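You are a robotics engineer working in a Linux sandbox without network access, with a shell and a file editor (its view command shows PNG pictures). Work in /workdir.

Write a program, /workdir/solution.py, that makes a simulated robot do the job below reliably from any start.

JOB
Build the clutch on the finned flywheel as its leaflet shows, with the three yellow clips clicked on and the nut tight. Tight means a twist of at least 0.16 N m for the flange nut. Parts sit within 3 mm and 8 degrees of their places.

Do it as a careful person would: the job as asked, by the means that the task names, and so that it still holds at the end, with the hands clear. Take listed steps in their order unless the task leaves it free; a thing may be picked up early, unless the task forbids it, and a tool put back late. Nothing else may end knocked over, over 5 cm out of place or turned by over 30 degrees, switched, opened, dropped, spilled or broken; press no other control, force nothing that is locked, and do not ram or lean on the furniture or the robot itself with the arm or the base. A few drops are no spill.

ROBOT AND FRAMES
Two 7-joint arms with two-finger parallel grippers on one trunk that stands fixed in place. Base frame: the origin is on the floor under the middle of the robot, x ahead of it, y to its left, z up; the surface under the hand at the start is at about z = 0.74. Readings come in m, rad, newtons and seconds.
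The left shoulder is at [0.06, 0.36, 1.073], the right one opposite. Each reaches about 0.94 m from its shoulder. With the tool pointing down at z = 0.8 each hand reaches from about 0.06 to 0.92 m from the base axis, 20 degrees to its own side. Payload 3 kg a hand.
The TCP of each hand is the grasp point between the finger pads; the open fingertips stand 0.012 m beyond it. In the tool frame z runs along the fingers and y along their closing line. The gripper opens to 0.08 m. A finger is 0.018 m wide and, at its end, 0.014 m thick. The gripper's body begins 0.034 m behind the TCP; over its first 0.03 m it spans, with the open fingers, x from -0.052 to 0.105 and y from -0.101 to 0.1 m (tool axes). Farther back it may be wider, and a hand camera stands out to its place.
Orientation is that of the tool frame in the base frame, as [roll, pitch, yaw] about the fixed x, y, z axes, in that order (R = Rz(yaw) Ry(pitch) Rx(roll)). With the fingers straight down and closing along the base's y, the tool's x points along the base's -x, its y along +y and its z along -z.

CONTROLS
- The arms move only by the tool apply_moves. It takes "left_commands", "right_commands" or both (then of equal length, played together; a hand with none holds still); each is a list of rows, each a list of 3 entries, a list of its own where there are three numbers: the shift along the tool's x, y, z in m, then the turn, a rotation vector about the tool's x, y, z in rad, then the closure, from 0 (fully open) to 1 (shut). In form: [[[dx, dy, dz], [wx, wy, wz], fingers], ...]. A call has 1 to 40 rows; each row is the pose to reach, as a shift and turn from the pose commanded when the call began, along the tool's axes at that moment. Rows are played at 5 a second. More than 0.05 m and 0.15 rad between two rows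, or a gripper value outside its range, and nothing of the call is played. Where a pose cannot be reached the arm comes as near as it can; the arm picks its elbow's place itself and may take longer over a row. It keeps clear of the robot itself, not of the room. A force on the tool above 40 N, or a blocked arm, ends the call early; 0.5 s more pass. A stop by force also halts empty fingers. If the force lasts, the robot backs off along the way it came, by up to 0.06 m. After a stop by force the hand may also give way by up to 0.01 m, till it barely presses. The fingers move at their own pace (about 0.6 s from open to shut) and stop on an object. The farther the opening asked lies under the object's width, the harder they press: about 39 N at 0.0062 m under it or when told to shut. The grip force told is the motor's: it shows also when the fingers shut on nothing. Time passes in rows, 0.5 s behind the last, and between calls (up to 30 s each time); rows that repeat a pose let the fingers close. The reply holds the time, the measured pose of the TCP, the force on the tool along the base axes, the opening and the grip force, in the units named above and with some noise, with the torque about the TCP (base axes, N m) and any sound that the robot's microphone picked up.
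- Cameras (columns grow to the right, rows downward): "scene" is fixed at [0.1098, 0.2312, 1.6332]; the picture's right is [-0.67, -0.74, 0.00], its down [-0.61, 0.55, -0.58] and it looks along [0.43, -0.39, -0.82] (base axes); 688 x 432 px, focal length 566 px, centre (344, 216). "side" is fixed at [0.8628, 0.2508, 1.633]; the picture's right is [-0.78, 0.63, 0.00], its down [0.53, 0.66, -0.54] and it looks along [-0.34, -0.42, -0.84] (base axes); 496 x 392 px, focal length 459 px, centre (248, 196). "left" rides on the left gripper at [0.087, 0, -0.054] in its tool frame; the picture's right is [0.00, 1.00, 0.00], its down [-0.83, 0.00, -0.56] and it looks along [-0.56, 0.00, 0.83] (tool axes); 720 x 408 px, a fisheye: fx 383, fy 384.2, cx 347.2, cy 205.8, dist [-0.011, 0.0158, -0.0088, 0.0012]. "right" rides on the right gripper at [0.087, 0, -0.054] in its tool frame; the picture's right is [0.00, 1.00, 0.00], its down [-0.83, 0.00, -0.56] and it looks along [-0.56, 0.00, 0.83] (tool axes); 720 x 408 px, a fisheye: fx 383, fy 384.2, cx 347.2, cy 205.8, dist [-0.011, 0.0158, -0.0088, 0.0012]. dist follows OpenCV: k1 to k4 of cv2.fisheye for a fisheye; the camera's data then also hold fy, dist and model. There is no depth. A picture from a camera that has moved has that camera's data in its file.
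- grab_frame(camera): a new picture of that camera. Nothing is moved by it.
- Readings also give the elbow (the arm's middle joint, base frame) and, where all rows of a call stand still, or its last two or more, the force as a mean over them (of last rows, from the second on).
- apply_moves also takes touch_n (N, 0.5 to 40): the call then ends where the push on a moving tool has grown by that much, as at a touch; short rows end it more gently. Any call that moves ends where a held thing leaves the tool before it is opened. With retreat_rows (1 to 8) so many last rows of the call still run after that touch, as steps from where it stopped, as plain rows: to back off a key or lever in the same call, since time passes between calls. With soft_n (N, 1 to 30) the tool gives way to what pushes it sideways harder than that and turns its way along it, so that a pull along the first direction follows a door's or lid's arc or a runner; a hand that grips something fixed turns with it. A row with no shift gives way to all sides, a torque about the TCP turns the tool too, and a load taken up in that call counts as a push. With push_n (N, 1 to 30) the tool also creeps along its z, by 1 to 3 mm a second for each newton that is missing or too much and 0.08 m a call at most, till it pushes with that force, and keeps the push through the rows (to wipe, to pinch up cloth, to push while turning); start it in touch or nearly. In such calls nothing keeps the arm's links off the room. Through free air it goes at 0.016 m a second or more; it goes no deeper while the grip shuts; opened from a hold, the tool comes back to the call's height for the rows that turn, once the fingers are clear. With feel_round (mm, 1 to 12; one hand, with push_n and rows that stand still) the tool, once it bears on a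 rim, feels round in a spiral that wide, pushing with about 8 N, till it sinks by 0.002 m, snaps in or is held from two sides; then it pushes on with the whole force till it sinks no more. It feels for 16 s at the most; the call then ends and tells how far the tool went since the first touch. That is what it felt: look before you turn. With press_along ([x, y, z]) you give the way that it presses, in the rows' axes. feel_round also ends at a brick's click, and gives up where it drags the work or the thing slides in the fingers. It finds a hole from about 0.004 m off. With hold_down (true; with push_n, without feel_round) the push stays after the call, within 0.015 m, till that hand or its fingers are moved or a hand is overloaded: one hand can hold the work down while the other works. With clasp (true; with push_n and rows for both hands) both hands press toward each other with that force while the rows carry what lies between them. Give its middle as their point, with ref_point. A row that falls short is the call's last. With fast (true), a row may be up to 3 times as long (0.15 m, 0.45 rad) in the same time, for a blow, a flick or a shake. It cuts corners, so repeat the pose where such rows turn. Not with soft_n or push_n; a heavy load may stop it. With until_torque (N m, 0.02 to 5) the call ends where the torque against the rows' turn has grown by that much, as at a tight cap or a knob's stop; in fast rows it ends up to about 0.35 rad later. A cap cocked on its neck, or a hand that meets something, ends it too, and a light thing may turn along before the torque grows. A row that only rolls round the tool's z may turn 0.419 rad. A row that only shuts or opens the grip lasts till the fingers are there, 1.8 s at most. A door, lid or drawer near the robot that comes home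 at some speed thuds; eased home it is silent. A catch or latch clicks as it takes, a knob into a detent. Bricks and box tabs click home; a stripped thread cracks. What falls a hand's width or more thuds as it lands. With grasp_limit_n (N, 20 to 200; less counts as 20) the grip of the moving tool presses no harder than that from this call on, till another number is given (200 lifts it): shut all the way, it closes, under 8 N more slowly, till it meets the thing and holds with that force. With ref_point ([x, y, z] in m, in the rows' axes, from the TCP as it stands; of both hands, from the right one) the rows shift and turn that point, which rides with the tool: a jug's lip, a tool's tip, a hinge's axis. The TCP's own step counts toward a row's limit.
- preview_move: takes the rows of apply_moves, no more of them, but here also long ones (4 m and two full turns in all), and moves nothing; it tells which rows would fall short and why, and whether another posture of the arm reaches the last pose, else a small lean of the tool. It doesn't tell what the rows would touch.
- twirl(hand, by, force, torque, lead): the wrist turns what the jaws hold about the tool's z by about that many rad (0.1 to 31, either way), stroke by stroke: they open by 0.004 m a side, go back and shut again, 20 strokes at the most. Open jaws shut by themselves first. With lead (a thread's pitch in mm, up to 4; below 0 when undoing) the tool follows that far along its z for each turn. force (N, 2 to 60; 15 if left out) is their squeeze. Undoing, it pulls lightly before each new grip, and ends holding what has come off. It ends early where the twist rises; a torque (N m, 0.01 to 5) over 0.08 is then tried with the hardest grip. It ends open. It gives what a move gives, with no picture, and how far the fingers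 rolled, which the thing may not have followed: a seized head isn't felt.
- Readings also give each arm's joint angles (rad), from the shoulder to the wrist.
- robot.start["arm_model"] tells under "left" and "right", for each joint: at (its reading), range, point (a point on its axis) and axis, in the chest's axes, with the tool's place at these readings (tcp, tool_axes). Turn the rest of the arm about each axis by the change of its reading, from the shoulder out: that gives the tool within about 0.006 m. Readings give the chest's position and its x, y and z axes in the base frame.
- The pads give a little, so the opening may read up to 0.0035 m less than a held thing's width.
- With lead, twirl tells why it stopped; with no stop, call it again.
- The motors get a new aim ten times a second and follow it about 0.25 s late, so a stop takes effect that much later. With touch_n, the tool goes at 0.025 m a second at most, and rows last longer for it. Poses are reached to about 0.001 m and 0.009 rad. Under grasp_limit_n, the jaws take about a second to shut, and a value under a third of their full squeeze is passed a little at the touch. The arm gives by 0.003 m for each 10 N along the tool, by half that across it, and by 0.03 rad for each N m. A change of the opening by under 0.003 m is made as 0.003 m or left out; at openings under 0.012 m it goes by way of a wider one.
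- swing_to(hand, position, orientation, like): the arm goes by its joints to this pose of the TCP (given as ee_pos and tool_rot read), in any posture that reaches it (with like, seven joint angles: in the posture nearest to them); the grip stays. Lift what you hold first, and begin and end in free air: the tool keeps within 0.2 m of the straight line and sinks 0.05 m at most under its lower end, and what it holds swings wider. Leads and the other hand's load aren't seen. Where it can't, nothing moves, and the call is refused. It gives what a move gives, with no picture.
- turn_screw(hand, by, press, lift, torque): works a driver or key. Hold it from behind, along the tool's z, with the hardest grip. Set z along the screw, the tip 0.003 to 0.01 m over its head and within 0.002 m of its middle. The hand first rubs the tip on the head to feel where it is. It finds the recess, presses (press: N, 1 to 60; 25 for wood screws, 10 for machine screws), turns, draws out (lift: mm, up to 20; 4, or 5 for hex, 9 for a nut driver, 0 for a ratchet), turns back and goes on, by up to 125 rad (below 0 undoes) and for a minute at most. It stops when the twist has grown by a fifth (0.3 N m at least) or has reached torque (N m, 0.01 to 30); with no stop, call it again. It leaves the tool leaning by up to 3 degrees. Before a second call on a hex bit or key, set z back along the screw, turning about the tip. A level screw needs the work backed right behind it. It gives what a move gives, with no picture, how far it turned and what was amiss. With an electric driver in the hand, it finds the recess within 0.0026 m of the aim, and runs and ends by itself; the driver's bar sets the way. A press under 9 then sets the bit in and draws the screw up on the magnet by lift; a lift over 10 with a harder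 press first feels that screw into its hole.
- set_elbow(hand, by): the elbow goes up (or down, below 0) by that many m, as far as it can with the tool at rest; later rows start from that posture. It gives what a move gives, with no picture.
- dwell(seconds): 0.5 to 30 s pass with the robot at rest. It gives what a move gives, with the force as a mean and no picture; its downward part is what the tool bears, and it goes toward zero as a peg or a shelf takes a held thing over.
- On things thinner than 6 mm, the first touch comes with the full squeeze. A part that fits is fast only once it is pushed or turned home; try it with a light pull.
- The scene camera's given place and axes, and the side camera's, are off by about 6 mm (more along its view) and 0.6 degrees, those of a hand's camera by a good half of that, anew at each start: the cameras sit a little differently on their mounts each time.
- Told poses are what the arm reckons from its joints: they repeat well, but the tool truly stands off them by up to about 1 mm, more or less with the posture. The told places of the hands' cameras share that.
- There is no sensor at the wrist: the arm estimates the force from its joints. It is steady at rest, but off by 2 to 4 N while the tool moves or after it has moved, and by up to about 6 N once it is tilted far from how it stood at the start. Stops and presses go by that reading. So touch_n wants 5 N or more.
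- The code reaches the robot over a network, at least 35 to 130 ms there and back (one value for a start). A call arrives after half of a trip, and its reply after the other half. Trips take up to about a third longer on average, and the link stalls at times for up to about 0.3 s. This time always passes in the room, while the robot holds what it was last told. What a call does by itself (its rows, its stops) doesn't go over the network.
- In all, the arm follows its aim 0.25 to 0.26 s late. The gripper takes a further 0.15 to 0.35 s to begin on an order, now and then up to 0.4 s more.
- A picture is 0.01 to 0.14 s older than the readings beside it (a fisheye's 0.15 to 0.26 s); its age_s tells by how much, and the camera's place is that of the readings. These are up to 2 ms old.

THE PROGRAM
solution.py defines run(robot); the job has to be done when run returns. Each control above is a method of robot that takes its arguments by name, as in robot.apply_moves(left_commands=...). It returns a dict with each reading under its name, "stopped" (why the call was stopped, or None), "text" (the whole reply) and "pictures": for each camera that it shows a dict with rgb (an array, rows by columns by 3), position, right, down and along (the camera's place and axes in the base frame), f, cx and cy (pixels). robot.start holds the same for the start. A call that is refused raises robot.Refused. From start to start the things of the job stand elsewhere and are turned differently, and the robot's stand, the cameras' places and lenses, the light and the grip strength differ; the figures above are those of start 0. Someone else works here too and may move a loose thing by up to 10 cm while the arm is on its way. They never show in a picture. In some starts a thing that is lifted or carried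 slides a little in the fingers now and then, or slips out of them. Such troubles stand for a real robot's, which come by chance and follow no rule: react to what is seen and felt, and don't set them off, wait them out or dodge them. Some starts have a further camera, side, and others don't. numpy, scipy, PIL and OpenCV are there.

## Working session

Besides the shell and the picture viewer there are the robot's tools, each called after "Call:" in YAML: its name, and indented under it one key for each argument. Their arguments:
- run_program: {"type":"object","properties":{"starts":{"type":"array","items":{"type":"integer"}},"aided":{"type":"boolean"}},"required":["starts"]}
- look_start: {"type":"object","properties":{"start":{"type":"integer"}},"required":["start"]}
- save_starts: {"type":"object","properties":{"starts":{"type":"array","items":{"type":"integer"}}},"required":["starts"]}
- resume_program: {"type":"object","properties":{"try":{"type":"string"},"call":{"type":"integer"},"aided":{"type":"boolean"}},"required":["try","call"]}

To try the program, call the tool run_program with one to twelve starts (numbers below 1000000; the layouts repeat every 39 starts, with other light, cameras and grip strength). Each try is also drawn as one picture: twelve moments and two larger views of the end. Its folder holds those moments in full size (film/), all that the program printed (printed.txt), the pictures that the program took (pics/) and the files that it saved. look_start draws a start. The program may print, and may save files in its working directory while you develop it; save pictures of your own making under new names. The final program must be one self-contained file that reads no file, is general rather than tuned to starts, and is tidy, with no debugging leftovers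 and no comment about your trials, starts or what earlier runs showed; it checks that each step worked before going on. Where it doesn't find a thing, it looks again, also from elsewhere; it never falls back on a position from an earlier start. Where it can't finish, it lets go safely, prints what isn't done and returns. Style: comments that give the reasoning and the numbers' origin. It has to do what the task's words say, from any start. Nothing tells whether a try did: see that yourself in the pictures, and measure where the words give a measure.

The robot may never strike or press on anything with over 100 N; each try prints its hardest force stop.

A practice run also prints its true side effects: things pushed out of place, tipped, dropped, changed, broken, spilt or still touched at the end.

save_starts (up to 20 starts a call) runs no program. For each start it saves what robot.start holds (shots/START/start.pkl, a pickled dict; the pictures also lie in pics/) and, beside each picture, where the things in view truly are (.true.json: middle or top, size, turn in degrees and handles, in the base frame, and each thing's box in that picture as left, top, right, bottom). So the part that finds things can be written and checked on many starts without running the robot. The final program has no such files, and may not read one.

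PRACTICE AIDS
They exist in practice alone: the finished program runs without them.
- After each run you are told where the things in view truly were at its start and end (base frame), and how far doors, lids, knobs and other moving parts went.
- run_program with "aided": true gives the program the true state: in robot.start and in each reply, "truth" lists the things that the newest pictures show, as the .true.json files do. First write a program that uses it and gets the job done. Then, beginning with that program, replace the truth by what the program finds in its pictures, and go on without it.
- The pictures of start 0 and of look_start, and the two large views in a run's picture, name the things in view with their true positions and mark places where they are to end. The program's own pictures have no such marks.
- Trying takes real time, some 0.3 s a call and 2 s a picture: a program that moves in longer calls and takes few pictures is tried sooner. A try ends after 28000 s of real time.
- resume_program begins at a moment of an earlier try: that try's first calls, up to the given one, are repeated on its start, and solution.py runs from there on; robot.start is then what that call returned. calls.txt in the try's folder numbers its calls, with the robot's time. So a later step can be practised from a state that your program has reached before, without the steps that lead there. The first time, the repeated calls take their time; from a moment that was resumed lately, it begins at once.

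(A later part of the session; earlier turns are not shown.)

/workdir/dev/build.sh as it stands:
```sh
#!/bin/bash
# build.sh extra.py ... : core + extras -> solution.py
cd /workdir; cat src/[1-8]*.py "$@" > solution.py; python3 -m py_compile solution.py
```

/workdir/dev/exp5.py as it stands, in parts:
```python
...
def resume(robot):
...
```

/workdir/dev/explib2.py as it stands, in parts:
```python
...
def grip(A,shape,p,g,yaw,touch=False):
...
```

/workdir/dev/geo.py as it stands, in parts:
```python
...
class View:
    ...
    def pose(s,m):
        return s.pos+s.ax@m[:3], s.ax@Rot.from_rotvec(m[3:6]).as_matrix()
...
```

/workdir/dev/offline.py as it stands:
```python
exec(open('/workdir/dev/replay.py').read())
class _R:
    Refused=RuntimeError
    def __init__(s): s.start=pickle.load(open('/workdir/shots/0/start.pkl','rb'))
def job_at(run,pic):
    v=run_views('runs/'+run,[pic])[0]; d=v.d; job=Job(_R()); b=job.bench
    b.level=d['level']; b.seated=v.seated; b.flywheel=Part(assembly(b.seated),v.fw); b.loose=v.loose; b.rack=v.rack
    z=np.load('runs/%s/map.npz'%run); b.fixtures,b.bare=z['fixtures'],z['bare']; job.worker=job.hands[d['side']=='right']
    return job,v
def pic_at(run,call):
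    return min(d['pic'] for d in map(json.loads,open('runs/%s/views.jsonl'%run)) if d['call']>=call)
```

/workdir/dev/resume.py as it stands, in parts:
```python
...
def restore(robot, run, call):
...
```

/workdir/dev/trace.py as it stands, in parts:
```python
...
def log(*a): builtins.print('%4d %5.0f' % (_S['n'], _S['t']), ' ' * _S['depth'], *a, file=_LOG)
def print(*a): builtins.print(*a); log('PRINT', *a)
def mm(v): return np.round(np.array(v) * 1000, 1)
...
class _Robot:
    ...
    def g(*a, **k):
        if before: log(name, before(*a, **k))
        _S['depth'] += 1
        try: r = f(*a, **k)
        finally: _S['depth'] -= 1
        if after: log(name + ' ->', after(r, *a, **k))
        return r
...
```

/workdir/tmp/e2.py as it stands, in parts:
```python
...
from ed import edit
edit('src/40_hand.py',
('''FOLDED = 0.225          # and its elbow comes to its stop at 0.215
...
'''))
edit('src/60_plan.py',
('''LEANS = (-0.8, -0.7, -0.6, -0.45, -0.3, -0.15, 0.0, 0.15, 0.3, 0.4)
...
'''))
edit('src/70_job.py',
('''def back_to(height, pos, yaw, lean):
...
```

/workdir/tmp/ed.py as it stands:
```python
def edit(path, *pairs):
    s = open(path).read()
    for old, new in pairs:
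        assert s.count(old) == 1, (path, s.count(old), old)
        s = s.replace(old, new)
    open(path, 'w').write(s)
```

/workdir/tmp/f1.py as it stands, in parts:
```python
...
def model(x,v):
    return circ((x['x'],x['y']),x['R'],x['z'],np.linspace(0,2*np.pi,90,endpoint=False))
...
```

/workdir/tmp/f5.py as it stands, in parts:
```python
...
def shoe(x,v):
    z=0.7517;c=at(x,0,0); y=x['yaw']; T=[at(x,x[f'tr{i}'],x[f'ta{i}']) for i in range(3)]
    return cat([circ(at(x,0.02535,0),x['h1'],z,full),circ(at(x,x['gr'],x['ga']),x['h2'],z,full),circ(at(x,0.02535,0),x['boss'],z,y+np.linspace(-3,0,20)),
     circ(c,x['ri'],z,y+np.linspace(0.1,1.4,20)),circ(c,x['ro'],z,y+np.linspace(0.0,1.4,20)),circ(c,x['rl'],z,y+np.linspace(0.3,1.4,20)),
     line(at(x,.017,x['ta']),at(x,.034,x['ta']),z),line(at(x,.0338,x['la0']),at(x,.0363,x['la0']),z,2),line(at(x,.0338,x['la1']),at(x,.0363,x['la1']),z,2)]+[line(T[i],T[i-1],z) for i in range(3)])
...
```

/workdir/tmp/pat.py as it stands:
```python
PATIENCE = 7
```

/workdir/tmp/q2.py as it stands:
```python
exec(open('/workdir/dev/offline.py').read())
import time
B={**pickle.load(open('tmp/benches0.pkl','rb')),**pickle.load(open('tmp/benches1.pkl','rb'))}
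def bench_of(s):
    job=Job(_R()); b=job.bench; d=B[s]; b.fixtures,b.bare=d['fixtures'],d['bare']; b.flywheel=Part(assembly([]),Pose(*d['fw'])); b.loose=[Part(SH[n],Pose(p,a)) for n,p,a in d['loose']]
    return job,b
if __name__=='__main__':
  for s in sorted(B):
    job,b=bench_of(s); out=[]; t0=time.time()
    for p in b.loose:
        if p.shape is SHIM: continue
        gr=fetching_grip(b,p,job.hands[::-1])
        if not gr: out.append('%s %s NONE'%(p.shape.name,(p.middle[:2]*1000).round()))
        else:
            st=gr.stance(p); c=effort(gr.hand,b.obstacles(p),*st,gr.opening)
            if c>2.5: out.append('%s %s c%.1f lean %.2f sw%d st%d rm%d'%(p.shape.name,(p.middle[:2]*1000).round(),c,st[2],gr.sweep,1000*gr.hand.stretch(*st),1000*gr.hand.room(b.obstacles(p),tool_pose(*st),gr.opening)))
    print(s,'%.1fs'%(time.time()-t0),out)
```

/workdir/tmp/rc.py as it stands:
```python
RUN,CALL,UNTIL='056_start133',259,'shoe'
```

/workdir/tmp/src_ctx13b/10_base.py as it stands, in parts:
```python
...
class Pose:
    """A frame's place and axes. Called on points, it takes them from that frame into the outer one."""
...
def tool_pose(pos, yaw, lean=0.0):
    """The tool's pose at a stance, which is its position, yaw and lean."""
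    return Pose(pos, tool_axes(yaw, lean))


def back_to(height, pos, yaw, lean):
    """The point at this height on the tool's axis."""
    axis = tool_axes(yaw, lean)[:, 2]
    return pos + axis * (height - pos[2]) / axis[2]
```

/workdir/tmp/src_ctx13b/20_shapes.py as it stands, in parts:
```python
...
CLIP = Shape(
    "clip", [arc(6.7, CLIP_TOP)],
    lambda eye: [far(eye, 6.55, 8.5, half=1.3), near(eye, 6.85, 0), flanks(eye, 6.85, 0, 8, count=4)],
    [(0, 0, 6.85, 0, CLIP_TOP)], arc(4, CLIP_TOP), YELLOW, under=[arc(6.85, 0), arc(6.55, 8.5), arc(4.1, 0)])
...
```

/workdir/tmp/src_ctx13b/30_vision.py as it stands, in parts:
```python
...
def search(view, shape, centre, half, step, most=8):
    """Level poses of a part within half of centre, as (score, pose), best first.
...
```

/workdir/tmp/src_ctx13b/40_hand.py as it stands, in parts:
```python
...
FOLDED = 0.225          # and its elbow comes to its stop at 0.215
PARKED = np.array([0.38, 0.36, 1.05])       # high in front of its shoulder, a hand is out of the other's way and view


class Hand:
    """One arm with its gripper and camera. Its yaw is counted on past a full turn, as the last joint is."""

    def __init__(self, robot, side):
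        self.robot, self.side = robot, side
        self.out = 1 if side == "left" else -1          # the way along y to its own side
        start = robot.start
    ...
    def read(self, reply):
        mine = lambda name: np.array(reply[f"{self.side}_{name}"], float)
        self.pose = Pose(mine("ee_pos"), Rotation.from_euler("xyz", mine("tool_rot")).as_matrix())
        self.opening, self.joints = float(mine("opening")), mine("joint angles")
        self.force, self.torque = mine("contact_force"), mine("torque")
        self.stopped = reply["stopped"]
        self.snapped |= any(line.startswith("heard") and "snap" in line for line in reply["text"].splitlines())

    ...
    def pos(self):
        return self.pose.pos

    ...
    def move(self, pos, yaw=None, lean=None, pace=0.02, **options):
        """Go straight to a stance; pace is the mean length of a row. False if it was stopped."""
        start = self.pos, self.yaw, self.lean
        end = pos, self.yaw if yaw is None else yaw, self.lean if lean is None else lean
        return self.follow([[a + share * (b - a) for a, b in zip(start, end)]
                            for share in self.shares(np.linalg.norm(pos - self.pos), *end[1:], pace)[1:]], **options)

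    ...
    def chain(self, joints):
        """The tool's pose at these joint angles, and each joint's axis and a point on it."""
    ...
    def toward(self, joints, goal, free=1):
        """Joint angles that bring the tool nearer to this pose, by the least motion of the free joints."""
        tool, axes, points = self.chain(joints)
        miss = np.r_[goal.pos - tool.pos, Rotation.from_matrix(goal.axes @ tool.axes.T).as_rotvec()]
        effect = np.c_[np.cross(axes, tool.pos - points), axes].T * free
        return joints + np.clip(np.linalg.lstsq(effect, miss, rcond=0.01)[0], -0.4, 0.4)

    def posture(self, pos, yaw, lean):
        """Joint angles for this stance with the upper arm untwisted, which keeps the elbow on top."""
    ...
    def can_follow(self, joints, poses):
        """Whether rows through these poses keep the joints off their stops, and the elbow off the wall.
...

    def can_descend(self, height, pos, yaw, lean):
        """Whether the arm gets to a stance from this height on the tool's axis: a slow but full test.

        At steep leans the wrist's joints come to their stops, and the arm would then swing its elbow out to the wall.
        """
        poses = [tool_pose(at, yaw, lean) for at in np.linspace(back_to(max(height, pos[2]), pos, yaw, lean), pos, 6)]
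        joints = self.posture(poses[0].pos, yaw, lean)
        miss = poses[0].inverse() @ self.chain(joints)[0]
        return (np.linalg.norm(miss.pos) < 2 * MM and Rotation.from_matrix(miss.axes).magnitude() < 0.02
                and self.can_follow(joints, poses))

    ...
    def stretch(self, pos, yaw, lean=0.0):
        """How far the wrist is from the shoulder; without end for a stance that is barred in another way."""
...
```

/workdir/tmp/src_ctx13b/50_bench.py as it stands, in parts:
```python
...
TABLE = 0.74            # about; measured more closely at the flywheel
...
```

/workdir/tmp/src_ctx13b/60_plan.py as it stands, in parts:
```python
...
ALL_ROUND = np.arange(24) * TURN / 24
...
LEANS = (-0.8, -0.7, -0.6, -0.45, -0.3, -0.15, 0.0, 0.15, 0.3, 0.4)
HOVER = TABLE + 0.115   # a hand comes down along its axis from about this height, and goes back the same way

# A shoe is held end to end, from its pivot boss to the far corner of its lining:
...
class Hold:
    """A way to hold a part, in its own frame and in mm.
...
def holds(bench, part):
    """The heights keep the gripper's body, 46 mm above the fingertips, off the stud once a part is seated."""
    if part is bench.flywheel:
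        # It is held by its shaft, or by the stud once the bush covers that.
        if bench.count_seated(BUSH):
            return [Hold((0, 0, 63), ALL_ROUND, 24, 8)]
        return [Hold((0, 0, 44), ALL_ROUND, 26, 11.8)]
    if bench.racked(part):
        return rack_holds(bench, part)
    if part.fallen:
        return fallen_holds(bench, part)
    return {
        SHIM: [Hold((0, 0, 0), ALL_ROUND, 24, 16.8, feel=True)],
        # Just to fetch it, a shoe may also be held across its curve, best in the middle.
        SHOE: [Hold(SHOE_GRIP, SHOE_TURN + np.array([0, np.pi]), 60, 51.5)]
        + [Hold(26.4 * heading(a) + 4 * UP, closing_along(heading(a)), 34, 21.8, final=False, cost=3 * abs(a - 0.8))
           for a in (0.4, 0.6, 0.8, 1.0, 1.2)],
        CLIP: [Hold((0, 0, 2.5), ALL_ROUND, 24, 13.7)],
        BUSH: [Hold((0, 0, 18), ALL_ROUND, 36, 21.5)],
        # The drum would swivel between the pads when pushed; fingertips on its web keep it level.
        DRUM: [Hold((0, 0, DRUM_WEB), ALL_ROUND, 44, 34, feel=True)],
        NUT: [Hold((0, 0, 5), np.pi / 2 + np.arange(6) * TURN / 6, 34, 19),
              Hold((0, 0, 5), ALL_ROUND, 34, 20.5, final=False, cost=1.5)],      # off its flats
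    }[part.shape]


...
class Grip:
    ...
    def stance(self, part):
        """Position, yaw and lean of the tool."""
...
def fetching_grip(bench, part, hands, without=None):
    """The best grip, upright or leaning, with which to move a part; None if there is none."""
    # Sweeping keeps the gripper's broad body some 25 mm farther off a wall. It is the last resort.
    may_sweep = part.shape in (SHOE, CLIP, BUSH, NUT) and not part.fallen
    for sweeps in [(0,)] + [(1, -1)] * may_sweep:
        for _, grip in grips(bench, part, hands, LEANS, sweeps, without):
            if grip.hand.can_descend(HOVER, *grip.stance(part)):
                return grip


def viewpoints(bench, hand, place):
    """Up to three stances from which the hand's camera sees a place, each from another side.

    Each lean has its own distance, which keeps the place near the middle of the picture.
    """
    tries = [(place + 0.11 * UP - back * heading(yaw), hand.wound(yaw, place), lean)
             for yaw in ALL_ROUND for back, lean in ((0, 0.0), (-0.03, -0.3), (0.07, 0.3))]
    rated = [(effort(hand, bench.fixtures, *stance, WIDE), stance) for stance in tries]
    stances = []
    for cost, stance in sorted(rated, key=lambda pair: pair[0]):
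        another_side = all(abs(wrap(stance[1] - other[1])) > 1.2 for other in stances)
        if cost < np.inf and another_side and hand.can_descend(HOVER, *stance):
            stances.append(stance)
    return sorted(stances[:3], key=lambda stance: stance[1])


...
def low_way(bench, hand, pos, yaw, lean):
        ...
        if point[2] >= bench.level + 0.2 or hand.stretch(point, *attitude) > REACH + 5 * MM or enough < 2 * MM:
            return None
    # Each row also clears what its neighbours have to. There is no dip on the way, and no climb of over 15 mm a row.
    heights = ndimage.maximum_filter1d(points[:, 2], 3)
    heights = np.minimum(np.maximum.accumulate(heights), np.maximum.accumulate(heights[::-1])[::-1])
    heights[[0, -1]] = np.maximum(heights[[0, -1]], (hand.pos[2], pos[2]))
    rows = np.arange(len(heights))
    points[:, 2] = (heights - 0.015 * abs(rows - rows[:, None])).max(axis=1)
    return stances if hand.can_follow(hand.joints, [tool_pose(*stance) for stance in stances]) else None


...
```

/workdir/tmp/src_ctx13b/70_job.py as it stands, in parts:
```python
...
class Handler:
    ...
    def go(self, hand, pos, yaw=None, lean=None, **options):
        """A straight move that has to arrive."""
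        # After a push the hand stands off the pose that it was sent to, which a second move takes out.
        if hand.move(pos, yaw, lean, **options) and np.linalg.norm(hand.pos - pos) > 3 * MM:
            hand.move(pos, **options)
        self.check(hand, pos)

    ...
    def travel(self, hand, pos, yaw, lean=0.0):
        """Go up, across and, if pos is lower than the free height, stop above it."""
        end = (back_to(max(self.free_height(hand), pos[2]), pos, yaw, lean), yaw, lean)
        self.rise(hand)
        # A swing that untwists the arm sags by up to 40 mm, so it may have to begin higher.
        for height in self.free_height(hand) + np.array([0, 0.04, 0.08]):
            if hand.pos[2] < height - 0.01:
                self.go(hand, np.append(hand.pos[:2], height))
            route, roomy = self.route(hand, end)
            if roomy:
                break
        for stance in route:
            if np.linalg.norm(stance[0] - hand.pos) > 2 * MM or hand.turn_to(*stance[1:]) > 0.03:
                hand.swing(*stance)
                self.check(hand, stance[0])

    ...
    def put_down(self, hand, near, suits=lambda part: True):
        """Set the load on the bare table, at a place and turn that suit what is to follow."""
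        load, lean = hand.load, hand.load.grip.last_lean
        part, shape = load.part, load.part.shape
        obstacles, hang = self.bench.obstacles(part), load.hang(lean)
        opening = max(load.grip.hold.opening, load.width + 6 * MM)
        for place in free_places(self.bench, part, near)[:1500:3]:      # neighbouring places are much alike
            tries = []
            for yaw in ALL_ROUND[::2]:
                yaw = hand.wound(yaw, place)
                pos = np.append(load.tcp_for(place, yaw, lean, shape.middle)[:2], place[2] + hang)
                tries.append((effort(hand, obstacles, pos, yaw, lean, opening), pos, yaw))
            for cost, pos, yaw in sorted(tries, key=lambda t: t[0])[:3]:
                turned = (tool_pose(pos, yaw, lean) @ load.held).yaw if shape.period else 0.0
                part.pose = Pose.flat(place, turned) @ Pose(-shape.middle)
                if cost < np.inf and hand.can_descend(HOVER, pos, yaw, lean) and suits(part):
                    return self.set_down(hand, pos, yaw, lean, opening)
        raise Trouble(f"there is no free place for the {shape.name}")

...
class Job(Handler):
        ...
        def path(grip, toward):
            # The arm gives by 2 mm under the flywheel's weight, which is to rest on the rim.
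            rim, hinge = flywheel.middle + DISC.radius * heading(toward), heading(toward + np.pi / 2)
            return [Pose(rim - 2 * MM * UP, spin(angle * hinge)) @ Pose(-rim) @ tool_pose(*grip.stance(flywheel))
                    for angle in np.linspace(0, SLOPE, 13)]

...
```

```bash
cd /workdir; cat > tmp/s3.py <<'EOF'
import glob,re,sys
for f in sorted(glob.glob('runs/0[345]*/log.txt')):
    L=open(f).read().split('\n'); out=[]; goal=None
    for i,l in enumerate(L):
        m=re.search(r'line_up -> goal \[\s*\S+\s+\S+\s+(\S+?)\s*\]',l)
        if m: goal=float(m.group(1))
        if re.search(r"'touch_n': (28|32|30)",l) and goal:
            z=float(re.search(r'\[\s*\S+\s+\S+\s+(\S+?)\s*\]',l).group(1)); g=re.search(r' g(\d+)',l); row=re.search(r'row (\d+)',l); pk=re.search(r'limit at (\d+)',l)
            o=re.search(r' o(\S+)',l).group(1)
            out.append('%+.1f r%s %s%s'%(z-goal,row and row.group(1),'S' if 'snap' in l else '-', ' **'+pk.group(1) if pk else ''))
    if out: print(f[5:-8],'g',g and g.group(1),'o',o,' | '.join(out))
EOF
python3 tmp/s3.py | awk '/\*\*/ || /^05[68]/'; python3 tmp/s3.py | wc -l; grep -n "SHOE_TOP\b.*=\|PIVOT_TOP.*=\|DISC_TOP.*=" src/20_shapes.py
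```

```text
056_start113 g 26 o 12.9 -2.9 r17 S | -3.0 r17 S **47 | -2.4 r20 S
056_start114 g 40 o 12.6 -0.5 r16 S | -1.6 r17 S | +0.0 r15 S
056_start117 g 42 o 12.4 -0.1 r13 S | +0.2 r13 S | -0.1 r14 S
056_start124 g 40 o 12.8 -0.2 r15 S | -0.2 r14 S | -0.1 r15 S
056_start135 g 41 o 12.7 +0.2 r16 S | -0.5 r15 S | +6.1 r16 - | -0.4 r15 S
056_start138 g 44 o 12.6 -0.1 r16 S | +0.3 r16 S | +0.4 r16 S
056_start153 g 36 o 12.5 +0.4 r15 S | -0.7 r14 S | +0.1 r15 S
056_start154 g 44 o 12.8 +0.0 r15 S | +0.1 r15 S | -0.2 r12 S
056_start155 g 38 o 12.8 -1.7 r15 S | -0.5 r13 S | -0.3 r12 S
056_start156 g 31 o 12.6 -0.2 r15 S | -0.4 r12 S | -1.4 r14 S
056_start158 g 41 o 12.5 -0.5 r14 S | -0.1 r13 S | -0.1 r16 S
058_start157 g 40 o 12.6 +0.0 r16 S | +0.1 r17 S | -0.5 r16 S
058_start159 g 36 o 13.0 -0.2 r15 S | -1.0 r15 S **70 | -0.6 r19 S
058_start160 g 32 o 12.9 -0.5 r18 S | +6.3 r17 - | -2.0 r17 S | +1.8 r15 - | -2.3 r19 S
058_start161 g 33 o 12.7 +0.7 r16 S | +0.5 r15 S | -0.1 r17 S
058_start162 g 30 o 13.1 -0.6 r15 S | -1.1 r20 S | -2.3 r20 S
058_start163 g 29 o 12.8 -1.9 r16 S | -2.6 r17 S | -1.1 r18 S
058_start164 g 31 o 12.9 +0.0 r14 S | -2.1 r16 S | +7.0 r16 - | -0.7 r16 S
058_start165 g 30 o 12.9 +0.0 r17 S | -2.1 r21 S | -0.9 r18 S
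058_start166 g 40 o 12.6 -0.3 r18 S | +0.5 r14 S | +0.3 r14 S
058_start167 g 36 o 12.6 +0.4 r16 S | -0.5 r15 S | -1.4 r19 S
058_start168 g 36 o 13.0 -0.2 r17 S | -0.1 r15 S | -1.2 r17 S
058_start169 g 25 o 12.9 +0.2 r14 S | -1.1 r16 S | +6.2 r13 - | -1.8 r13 S
45
9:DISC_TOP = 20.0         # this and the following: heights above the flywheel's underside
10:PIVOT_TOP = 39.6
161:SHOE_TOP = 11.8
165:    arc(4.3, SHOE_TOP, at=PIVOTS[0]), arc(2.85, SHOE_TOP, at=GUIDES[0]),
```

```bash
cd /workdir; cat > tmp/s3.py <<'EOF'
import glob,re,sys
rows=[]
for f in sorted(glob.glob(sys.argv[1])):
    L=open(f).read().split('\n'); goal=None; Z=lambda l: float(re.search(r'\[\s*\S+\s+\S+\s+(\S+?)\s*\]',l).group(1))
    web=None
    for i,l in enumerate(L):
        if 'take drum' in l and 'lean 0.00' in l:
            k=next((k for k in L[i:] if "'touch_n': 5" in k),None); web=k and Z(k)
    for i,l in enumerate(L):
        if 'line_up -> goal' in l: goal=Z(l)
        if 'load clip' in l: held=Z(l)
        if "'touch_n': 5" in l: touch=Z(l)
        if re.search(r"'touch_n': (28|32|30)",l) and goal and 'snap' in l:
            g=re.search(r' g(\d+)',l); pk=re.search(r'limit at (\d+)',l)
            rows.append((Z(l),f[5:-8],'held',held,'touch',touch,'travel %.1f'%(touch-Z(l)),'web',web,'g',g and g.group(1),'**'+pk.group(1) if pk else ''))
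rows.sort(); print(len(rows))
for r in rows[:int(sys.argv[2])]: print(*r)
import numpy as np; print(np.percentile([r[3] for r in rows],[0,10,50,90,100]))
EOF
python3 tmp/s3.py 'runs/0[345]*/log.txt' 24; sed -n 176,190p src/20_shapes.py
```

```text
135
45.2 050_start147 held 14.4 touch 49.1 travel 3.9 web 36.1 g None 
45.2 050_start149 held 14.2 touch 51.0 travel 5.8 web 36.3 g None 
45.3 050_start147 held 14.1 touch 48.7 travel 3.4 web 36.1 g None 
45.4 058_start162 held 13.5 touch 50.7 travel 5.3 web 35.4 g 30 
45.5 050_start149 held 14.2 touch 48.3 travel 2.8 web 36.3 g None 
45.5 056_start113 held 14.8 touch 50.0 travel 4.5 web 36.1 g 26 **47
45.6 056_start113 held 15.1 touch 50.0 travel 4.4 web 36.1 g 26 
45.7 056_start113 held 14.7 touch 50.0 travel 4.3 web 36.1 g 26 
45.7 058_start163 held 14.2 touch 49.3 travel 3.6 web 36.3 g 29 
45.8 048_start136 held 14.5 touch 51.5 travel 5.7 web 36.2 g None 
45.9 048_start113 held 14.6 touch 49.1 travel 3.2 web 36.1 g None 
45.9 048_start113 held 14.7 touch 49.5 travel 3.6 web 36.1 g None 
45.9 050_start113 held 13.6 touch 50.9 travel 5.0 web 36.1 g None 
45.9 050_start149 held 14.2 touch 51.0 travel 5.1 web 36.3 g None 
45.9 058_start162 held 14.8 touch 53.0 travel 7.1 web 35.4 g 30 
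46.0 048_start136 held 14.5 touch 49.4 travel 3.4 web 36.2 g None 
46.0 050_start113 held 14.5 touch 51.8 travel 5.8 web 36.1 g None 
46.0 056_start156 held 13.9 touch 48.9 travel 2.9 web 36.0 g 31 
46.0 058_start160 held 14.4 touch 51.7 travel 5.7 web 36.4 g 32 
46.0 058_start164 held 14.4 touch 51.7 travel 5.7 web 36.5 g 30 
46.0 058_start167 held 13.6 touch 48.5 travel 2.5 web 36.3 g 36 
46.1 048_start126 held 15.2 touch 50.3 travel 4.2 web 36.5 g None 
46.1 048_start146 held 13.6 touch 51.2 travel 5.1 web 36.4 g None 
46.1 056_start114 held 13.9 touch 48.8 travel 2.7 web 36.2 g 40 
[13.4 13.9 14.5 15.1 15.4]
# A clip is a cap that is open at its lower end.
CLIP_TOP = 8.7
CLIP_FLIPPED = Pose(CLIP_TOP * MM * UP, spin((np.pi, 0, 0)))
CLIP = Shape(
    "clip", [arc(6.7, CLIP_TOP)],
    lambda eye: [far(eye, 6.55, 8.5, half=1.3), near(eye, 6.85, 0), flanks(eye, 6.85, 0, 8, count=4)],
    [(0, 0, 6.85, 0, CLIP_TOP)], arc(4, CLIP_TOP), YELLOW, under=[arc(6.85, 0), arc(6.55, 8.5), arc(4.1, 0)])

# The bush stands on its wider end.
BUSH_FLANGE, BUSH_TOP = 13.8, 32.0
BUSH = Shape(
    "bush", [arc(9.8, BUSH_TOP), arc(6.45, BUSH_TOP)],
    lambda eye: [far(eye, 9.5, BUSH_TOP), near(eye, 6.45, BUSH_TOP, half=1.5),
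                 flanks(eye, 10.45, 15, 30, count=7), flanks(eye, 13.85, 0, 12), near(eye, 13.85, 0)],
    [(0, 0, 13.85, 0, BUSH_FLANGE), (0, 0, 10.45, BUSH_FLANGE, BUSH_TOP)], arc(8.2, BUSH_TOP), BRONZE,
```

```bash
cd /workdir; cat > tmp/r5.py <<'EOF'

exec(open('/workdir/dev/resume.py').read())
def run(robot):
    R=_Robot(robot); job=restore(R,RUN,CALL); b=job.bench; h=job.hands[1]
    try:
        print(h.model['range'].round(2).tolist())
        print(h.joints, h.yaw, h.lean, 'posture', h.posture(h.pos,h.yaw,h.lean).round(2))
        j=h.joints
        for z in (0.78,0.80,0.82,0.84):
            p=back_to(z,h.pos,h.yaw,h.lean); j=h.toward(h.toward(j,tool_pose(p,h.yaw,h.lean)),tool_pose(p,h.yaw,h.lean))
            h.move(p); print(z,h.joints,mm(h.chain(h.joints)[2][3]),'model',j.round(2),mm(h.chain(j)[2][3]), h.stretch(p,h.yaw,h.lean))
    except Exception: log(traceback.format_exc()); builtins.print(traceback.format_exc()[-600:])
EOF
echo "RUN,CALL='058_start169',414" > tmp/rc.py; dev/build.sh dev/trace.py tmp/pat.py tmp/rc.py tmp/r5.py; grep -ohE " r \[.*e-[0-9]+| l \[.*e[0-9]+" runs/05[68]*/log.txt | awk '{e=$NF; sub("e-?","",e); if (e+0>395) print e,$0}' | sort -rn | head -12 | cut -c1-100
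```

```text
442  r [ 670.3 -559.5   14.2] o23.7 g0 F [-1.4, 0.8, -1.9] Tz 0.0 e-442
442  r [ 670.2 -559.6   14.2] o12.6 g40 F [-1.4, 0.7, -1.6] Tz 0.0 e-442
441  r [ 669.9 -559.9   36.7] o23.7 g0 F [-0.2, 0.3, -0.1] Tz -0.13 e-441
440  r [ 670.3 -559.5   29.3] o12.6 g40 F [-1.4, 1.6, -0.8] Tz -0.16 e-440
440  r [ 668.5 -559.1   37.1] o23.7 g0 F [-1.1, 0.5, 0.6] Tz -0.16 e-440
439  r [ 668.7 -559.8   36.9] o23.7 g0 F [-0.2, 0.2, -0.5] Tz -0.05 e-439
437  r [ 669.6 -560.3   44.2] o23.7 g0 F [1.1, 0.6, -1.6] Tz -0.02 e-437
436  r [ 438.4 -191.   132.4] o24.0 g0 F [1.2, -0.2, 1.4] Tz 0.08 e-436
434  r [ 670.8 -559.8   99.9] o20.7 g0 F [0.3, 0.6, 0.7] Tz -0.05 e-434
433  r [ 670.8 -559.7  100. ] o31.8 g0 F [0.3, 0.6, 0.7] Tz -0.05 e-433
433  r [ 670.8 -559.7  100. ] o23.7 g0 F [0.3, 0.6, 0.6] Tz -0.04 e-433
411  r [ 607.1 -469.    13.7] o23.7 g0 F [-1.8, -0.5, 0.2] Tz 0.13 e-411
```

Call:
resume_program:
  try: "058_start169"
  call: 414

```text
start 169: the program ran to its end; ended at 517 s after 5 calls; force stops 0; side effects: none; picture: runs/059_start169/film.png
truly, at the start (base frame, m): finned flywheel middle [0.487, -0.302, 0.776], turned -134.0 degrees; copper shim middle [0.645, 0.086, 0.756], turned -90.0 degrees; clutch shoe middle [0.817, 0.031, 0.746], turned -167.0 degrees; copper shim middle [0.645, 0.04, 0.756], turned -90.0 degrees; clutch shoe middle [0.582, 0.08, 0.746], turned -24.0 degrees; copper shim middle [0.65, 0.006, 0.751], turned -92.0 degrees; clutch shoe middle [0.747, 0.195, 0.746], turned 24.0 degrees; bronze bush middle [0.764, 0.093, 0.756], turned -61.0 degrees; clutch drum middle [0.528, -0.111, 0.76], turned -109.0 degrees; pivot clip middle [0.531, 0.007, 0.744], turned 125.0 degrees; pivot clip middle [0.844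, -0.15, 0.744], turned 35.0 degrees; pivot clip middle [0.656, -0.466, 0.744], turned 61.0 degrees; flange nut middle [0.723, -0.273, 0.747], turned 40.0 degrees; valve cap middle [0.645, 0.281, 0.751], turned -90.0 degrees; valve cap middle [0.645, 0.353, 0.751], turned -90.0 degrees; inlet strainer middle [0.73, 0.32, 0.766], turned -90.0 degrees
truly, at the end (base frame, m): finned flywheel middle [0.486, -0.302, 0.776], turned -135.0 degrees; copper shim middle [0.504, -0.32, 0.761], turned -136.0 degrees; clutch shoe middle [0.473, -0.32, 0.768], turned -163.0 degrees; copper shim middle [0.462, -0.309, 0.761], turned -75.0 degrees; clutch shoe middle [0.509, -0.305, 0.768], turned -46.0 degrees; copper shim middle [0.493, -0.278, 0.761], turned -179.0 degrees; clutch shoe middle [0.478, -0.281, 0.768], turned 75.0 degrees; bronze bush middle [0.764, 0.093, 0.756], turned -61.0 degrees; clutch drum middle [0.528, -0.111, 0.76], turned -109.0 degrees; pivot clip middle [0.462, -0.309, 0.778], turned 90.0 degrees; pivot clip middle [0.451, -0.171, 0.744], turned 95.0 degrees; pivot clip middle [0.493, -0.277, 0.778], turned 63.0 degrees; flange nut middle [0.723, -0.273, 0.747], turned 40.0 degrees; valve cap middle [0.645, 0.353, 0.751], turned -90.0 degrees; valve cap middle [0.645, 0.425, 0.751], turned -90.0 degrees; valve cap middle [0.645, 0.281, 0.751], turned -90.0 degrees
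[[-2.86, 2.86], [-1.73, 1.73], [-2.86, 2.86], [0.1, 3.04], [-2.86, 2.86], [-0.58, 3.12], [-3.65, 2.08]]
[ 0.019  0.504  0.232  2.642 -0.496 -0.227 -0.339] 1.0465275160169973 0.30000000000000004 posture [ 0.59  0.45 -0.    2.44  1.74  0.13 -2.18]
0.78 [-0.143  0.428  0.367  2.684 -0.552 -0.159 -0.314] [ 263.4 -359.3 1328.4] model [-0.12  0.43  0.34  2.69 -0.55 -0.17 -0.31] [ 263.2 -356.  1328.6] 0.31438737902997077
0.8 [-0.255  0.361  0.464  2.721 -0.574 -0.124 -0.302] [ 244.2 -369.8 1342.5] model [-0.28  0.37  0.49  2.72 -0.59 -0.11 -0.3 ] [ 244.9 -373.3 1341.8] 0.30336823942876734
0.82 [-0.532  0.325  0.719  2.745 -0.595 -0.042 -0.305] [ 225.3 -394.2 1352.5] model [-0.52  0.32  0.71  2.75 -0.61 -0.05 -0.29] [ 224.3 -392.2 1353.3] 0.29255587806125244
0.84 [-0.796  0.288  0.976  2.782 -0.579  0.002 -0.328] [ 202.7 -408.  1362.7] model [-0.82  0.29  0.99  2.78 -0.6   0.02 -0.31] [ 202.7 -411.4 1362.1] 0.28482679766518615
```

```bash
cd /workdir; cat > tmp/e1.py <<'EOF'
import sys; sys.path.insert(0,'tmp')
from ed import edit
edit('src/60_plan.py',
('''    return stances if hand.can_follow(hand.joints, [tool_pose(*stance) for stance in stances]) else None
''','''    # In the posture that this leaves it in, the arm has to get down to pos and up again.
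    poses = [tool_pose(*stance) for stance in stances] + descent(pos, yaw, lean)[::-1]
    return stances if hand.can_follow(hand.joints, poses) else None
'''),
('''HOVER = TABLE + 0.115   # a hand comes down along its axis from about this height, and goes back the same way
''',''),
('''        CLIP: [Hold((0, 0, 2.5), ALL_ROUND, 24, 13.7)],
''','''        # As a clip snaps on, the hand lunges; the pads then slide on it and take the blow before they reach the shoe.
        CLIP: [Hold((0, 0, 3.5), ALL_ROUND, 24, 13.7)],
'''),
("can_descend(HOVER, *grip.stance(part))","can_descend(*grip.stance(part))"),
("can_descend(HOVER, *stance)","can_descend(*stance)"))
edit('src/40_hand.py',
('''of the other's way and view

''','''of the other's way and view
HOVER = 0.855           # the TCP's height from which a hand comes down to a part: 0.115 m above the table


def descent(pos, yaw, lean):
    """The poses on the way down to a stance, along the tool's axis."""
    return [tool_pose(at, yaw, lean) for at in np.linspace(back_to(max(HOVER, pos[2]), pos, yaw, lean), pos, 6)]

'''),
('''    def can_descend(self, height, pos, yaw, lean):
        """Whether the arm gets to a stance from this height on the tool's axis: a slow but full test.
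''','''    def can_descend(self, pos, yaw, lean):
        """Whether the arm gets above a stance and down to it: a slow but full test.
'''),
('''        poses = [tool_pose(at, yaw, lean) for at in np.linspace(back_to(max(height, pos[2]), pos, yaw, lean), pos, 6)]
''','''        poses = descent(pos, yaw, lean)
'''))
edit('src/70_job.py',
("can_descend(HOVER, pos, yaw, lean)","can_descend(pos, yaw, lean)"),
('''            if hand.pos[2] < height - 0.01:
                self.go(hand, np.append(hand.pos[:2], height))
''','''            way_up = [Pose(at, hand.pose.axes) for at in np.linspace(hand.pos, np.append(hand.pos[:2], height), 4)]
            if hand.pos[2] < height - 0.01 and hand.can_follow(hand.joints, way_up):
                self.go(hand, way_up[-1].pos)
'''))
EOF
python3 tmp/e1.py; awk 'length>120' src/*.py; grep -n "can_descend\|HOVER" src/*.py tmp/q*.py dev/*.py | cut -c1-140
cat > tmp/r5.py <<'EOF'

exec(open('/workdir/dev/resume.py').read())
def run(robot):
    r=robot.apply_moves(right_commands=[[[0,0,0],[0,0,0],1]]*16,push_n=28); builtins.print('\n'.join(l for l in r['text'].split('\n') if not l.startswith(('left','chest'))))
EOF
dev/build.sh dev/trace.py tmp/r5.py
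```

```text
src/40_hand.py:10:HOVER = 0.855           # the TCP's height from which a hand comes down to a part: 0.115 m above the table
src/40_hand.py:15:    return [tool_pose(at, yaw, lean) for at in np.linspace(back_to(max(HOVER, pos[2]), pos, yaw, lean), pos, 6)]
src/40_hand.py:204:    def can_descend(self, pos, yaw, lean):
src/60_plan.py:131:    if lean and hand.stretch(back_to(HOVER, pos, yaw, lean), yaw, lean) > REACH:
src/60_plan.py:190:            if grip.hand.can_descend(*grip.stance(part)):
src/60_plan.py:205:        if cost < np.inf and another_side and hand.can_descend(*stance):
src/70_job.py:365:                if cost < np.inf and hand.can_descend(pos, yaw, lean) and suits(part):
```

Call:
resume_program:
  try: "058_start169"
  call: 575

```text
start 169: the program ran to its end; ended at 710 s after 1 calls; force stops 0; side effects: clutch drum is still touched; picture: runs/060_start169/film.png
truly, at the start (base frame, m): finned flywheel middle [0.487, -0.302, 0.776], turned -134.0 degrees; copper shim middle [0.645, 0.086, 0.756], turned -90.0 degrees; clutch shoe middle [0.817, 0.031, 0.746], turned -167.0 degrees; copper shim middle [0.645, 0.04, 0.756], turned -90.0 degrees; clutch shoe middle [0.582, 0.08, 0.746], turned -24.0 degrees; copper shim middle [0.65, 0.006, 0.751], turned -92.0 degrees; clutch shoe middle [0.747, 0.195, 0.746], turned 24.0 degrees; bronze bush middle [0.764, 0.093, 0.756], turned -61.0 degrees; clutch drum middle [0.528, -0.111, 0.76], turned -109.0 degrees; pivot clip middle [0.531, 0.007, 0.744], turned 125.0 degrees; pivot clip middle [0.844, -0.15, 0.744], turned 35.0 degrees; pivot clip middle [0.656, -0.466, 0.744], turned 61.0 degrees; flange nut middle [0.723, -0.273, 0.747], turned 40.0 degrees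; valve cap middle [0.645, 0.281, 0.751], turned -90.0 degrees; valve cap middle [0.645, 0.353, 0.751], turned -90.0 degrees; inlet strainer middle [0.73, 0.32, 0.766], turned -90.0 degrees
truly, at the end (base frame, m): finned flywheel middle [0.485, -0.304, 0.776], turned -137.0 degrees; clutch shoe middle [0.47, -0.321, 0.768], turned -166.0 degrees; clutch shoe middle [0.507, -0.308, 0.768], turned -48.0 degrees; clutch shoe middle [0.477, -0.282, 0.768], turned 72.0 degrees; bronze bush middle [0.463, -0.205, 0.756], turned -138.0 degrees; clutch drum middle [0.475, -0.303, 0.811], turned -143.0 degrees; flange nut middle [0.723, -0.273, 0.747], turned 40.0 degrees; valve cap middle [0.645, 0.353, 0.751], turned -90.0 degrees; valve cap middle [0.645, 0.425, 0.751], turned -90.0 degrees; valve cap middle [0.645, 0.281, 0.751], turned -90.0 degrees
t: 710.0
right_ee_pos: [0.4848, -0.3042, 0.8277]
right_tool_rot: [-3.141, 0.01, 3.084]
right_contact_force: [-4.9, -0.6, 26.6]
right_mean force: [-4.9, -0.62, 25.35]
right_torque: [-0.28, -0.17, 0.1]
right_opening: 0.0327
right_grasp_force: 24.5
right_joint angles: [0.319, 0.178, -0.171, 2.635, 0.087, 0.323, 0.127]
right_elbow: [0.1931, -0.3312, 1.3701]
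right joints allow a turn about the tool's z of: [2.618, -4.538]
stops so far: 1
```

```bash
cd /workdir; cp -r src tmp/src_ctx13c; dev/build.sh; timeout 500 python3 tmp/q2.py 2>&1 | tail -3 | cut -c1-200; dev/build.sh dev/trace.py tmp/pat.py
```

```text
36 1.5s ['clip [ 878. -267.] c3.8 lean -0.45 sw0 st676 rm8']
37 2.4s []
38 2.0s []
```

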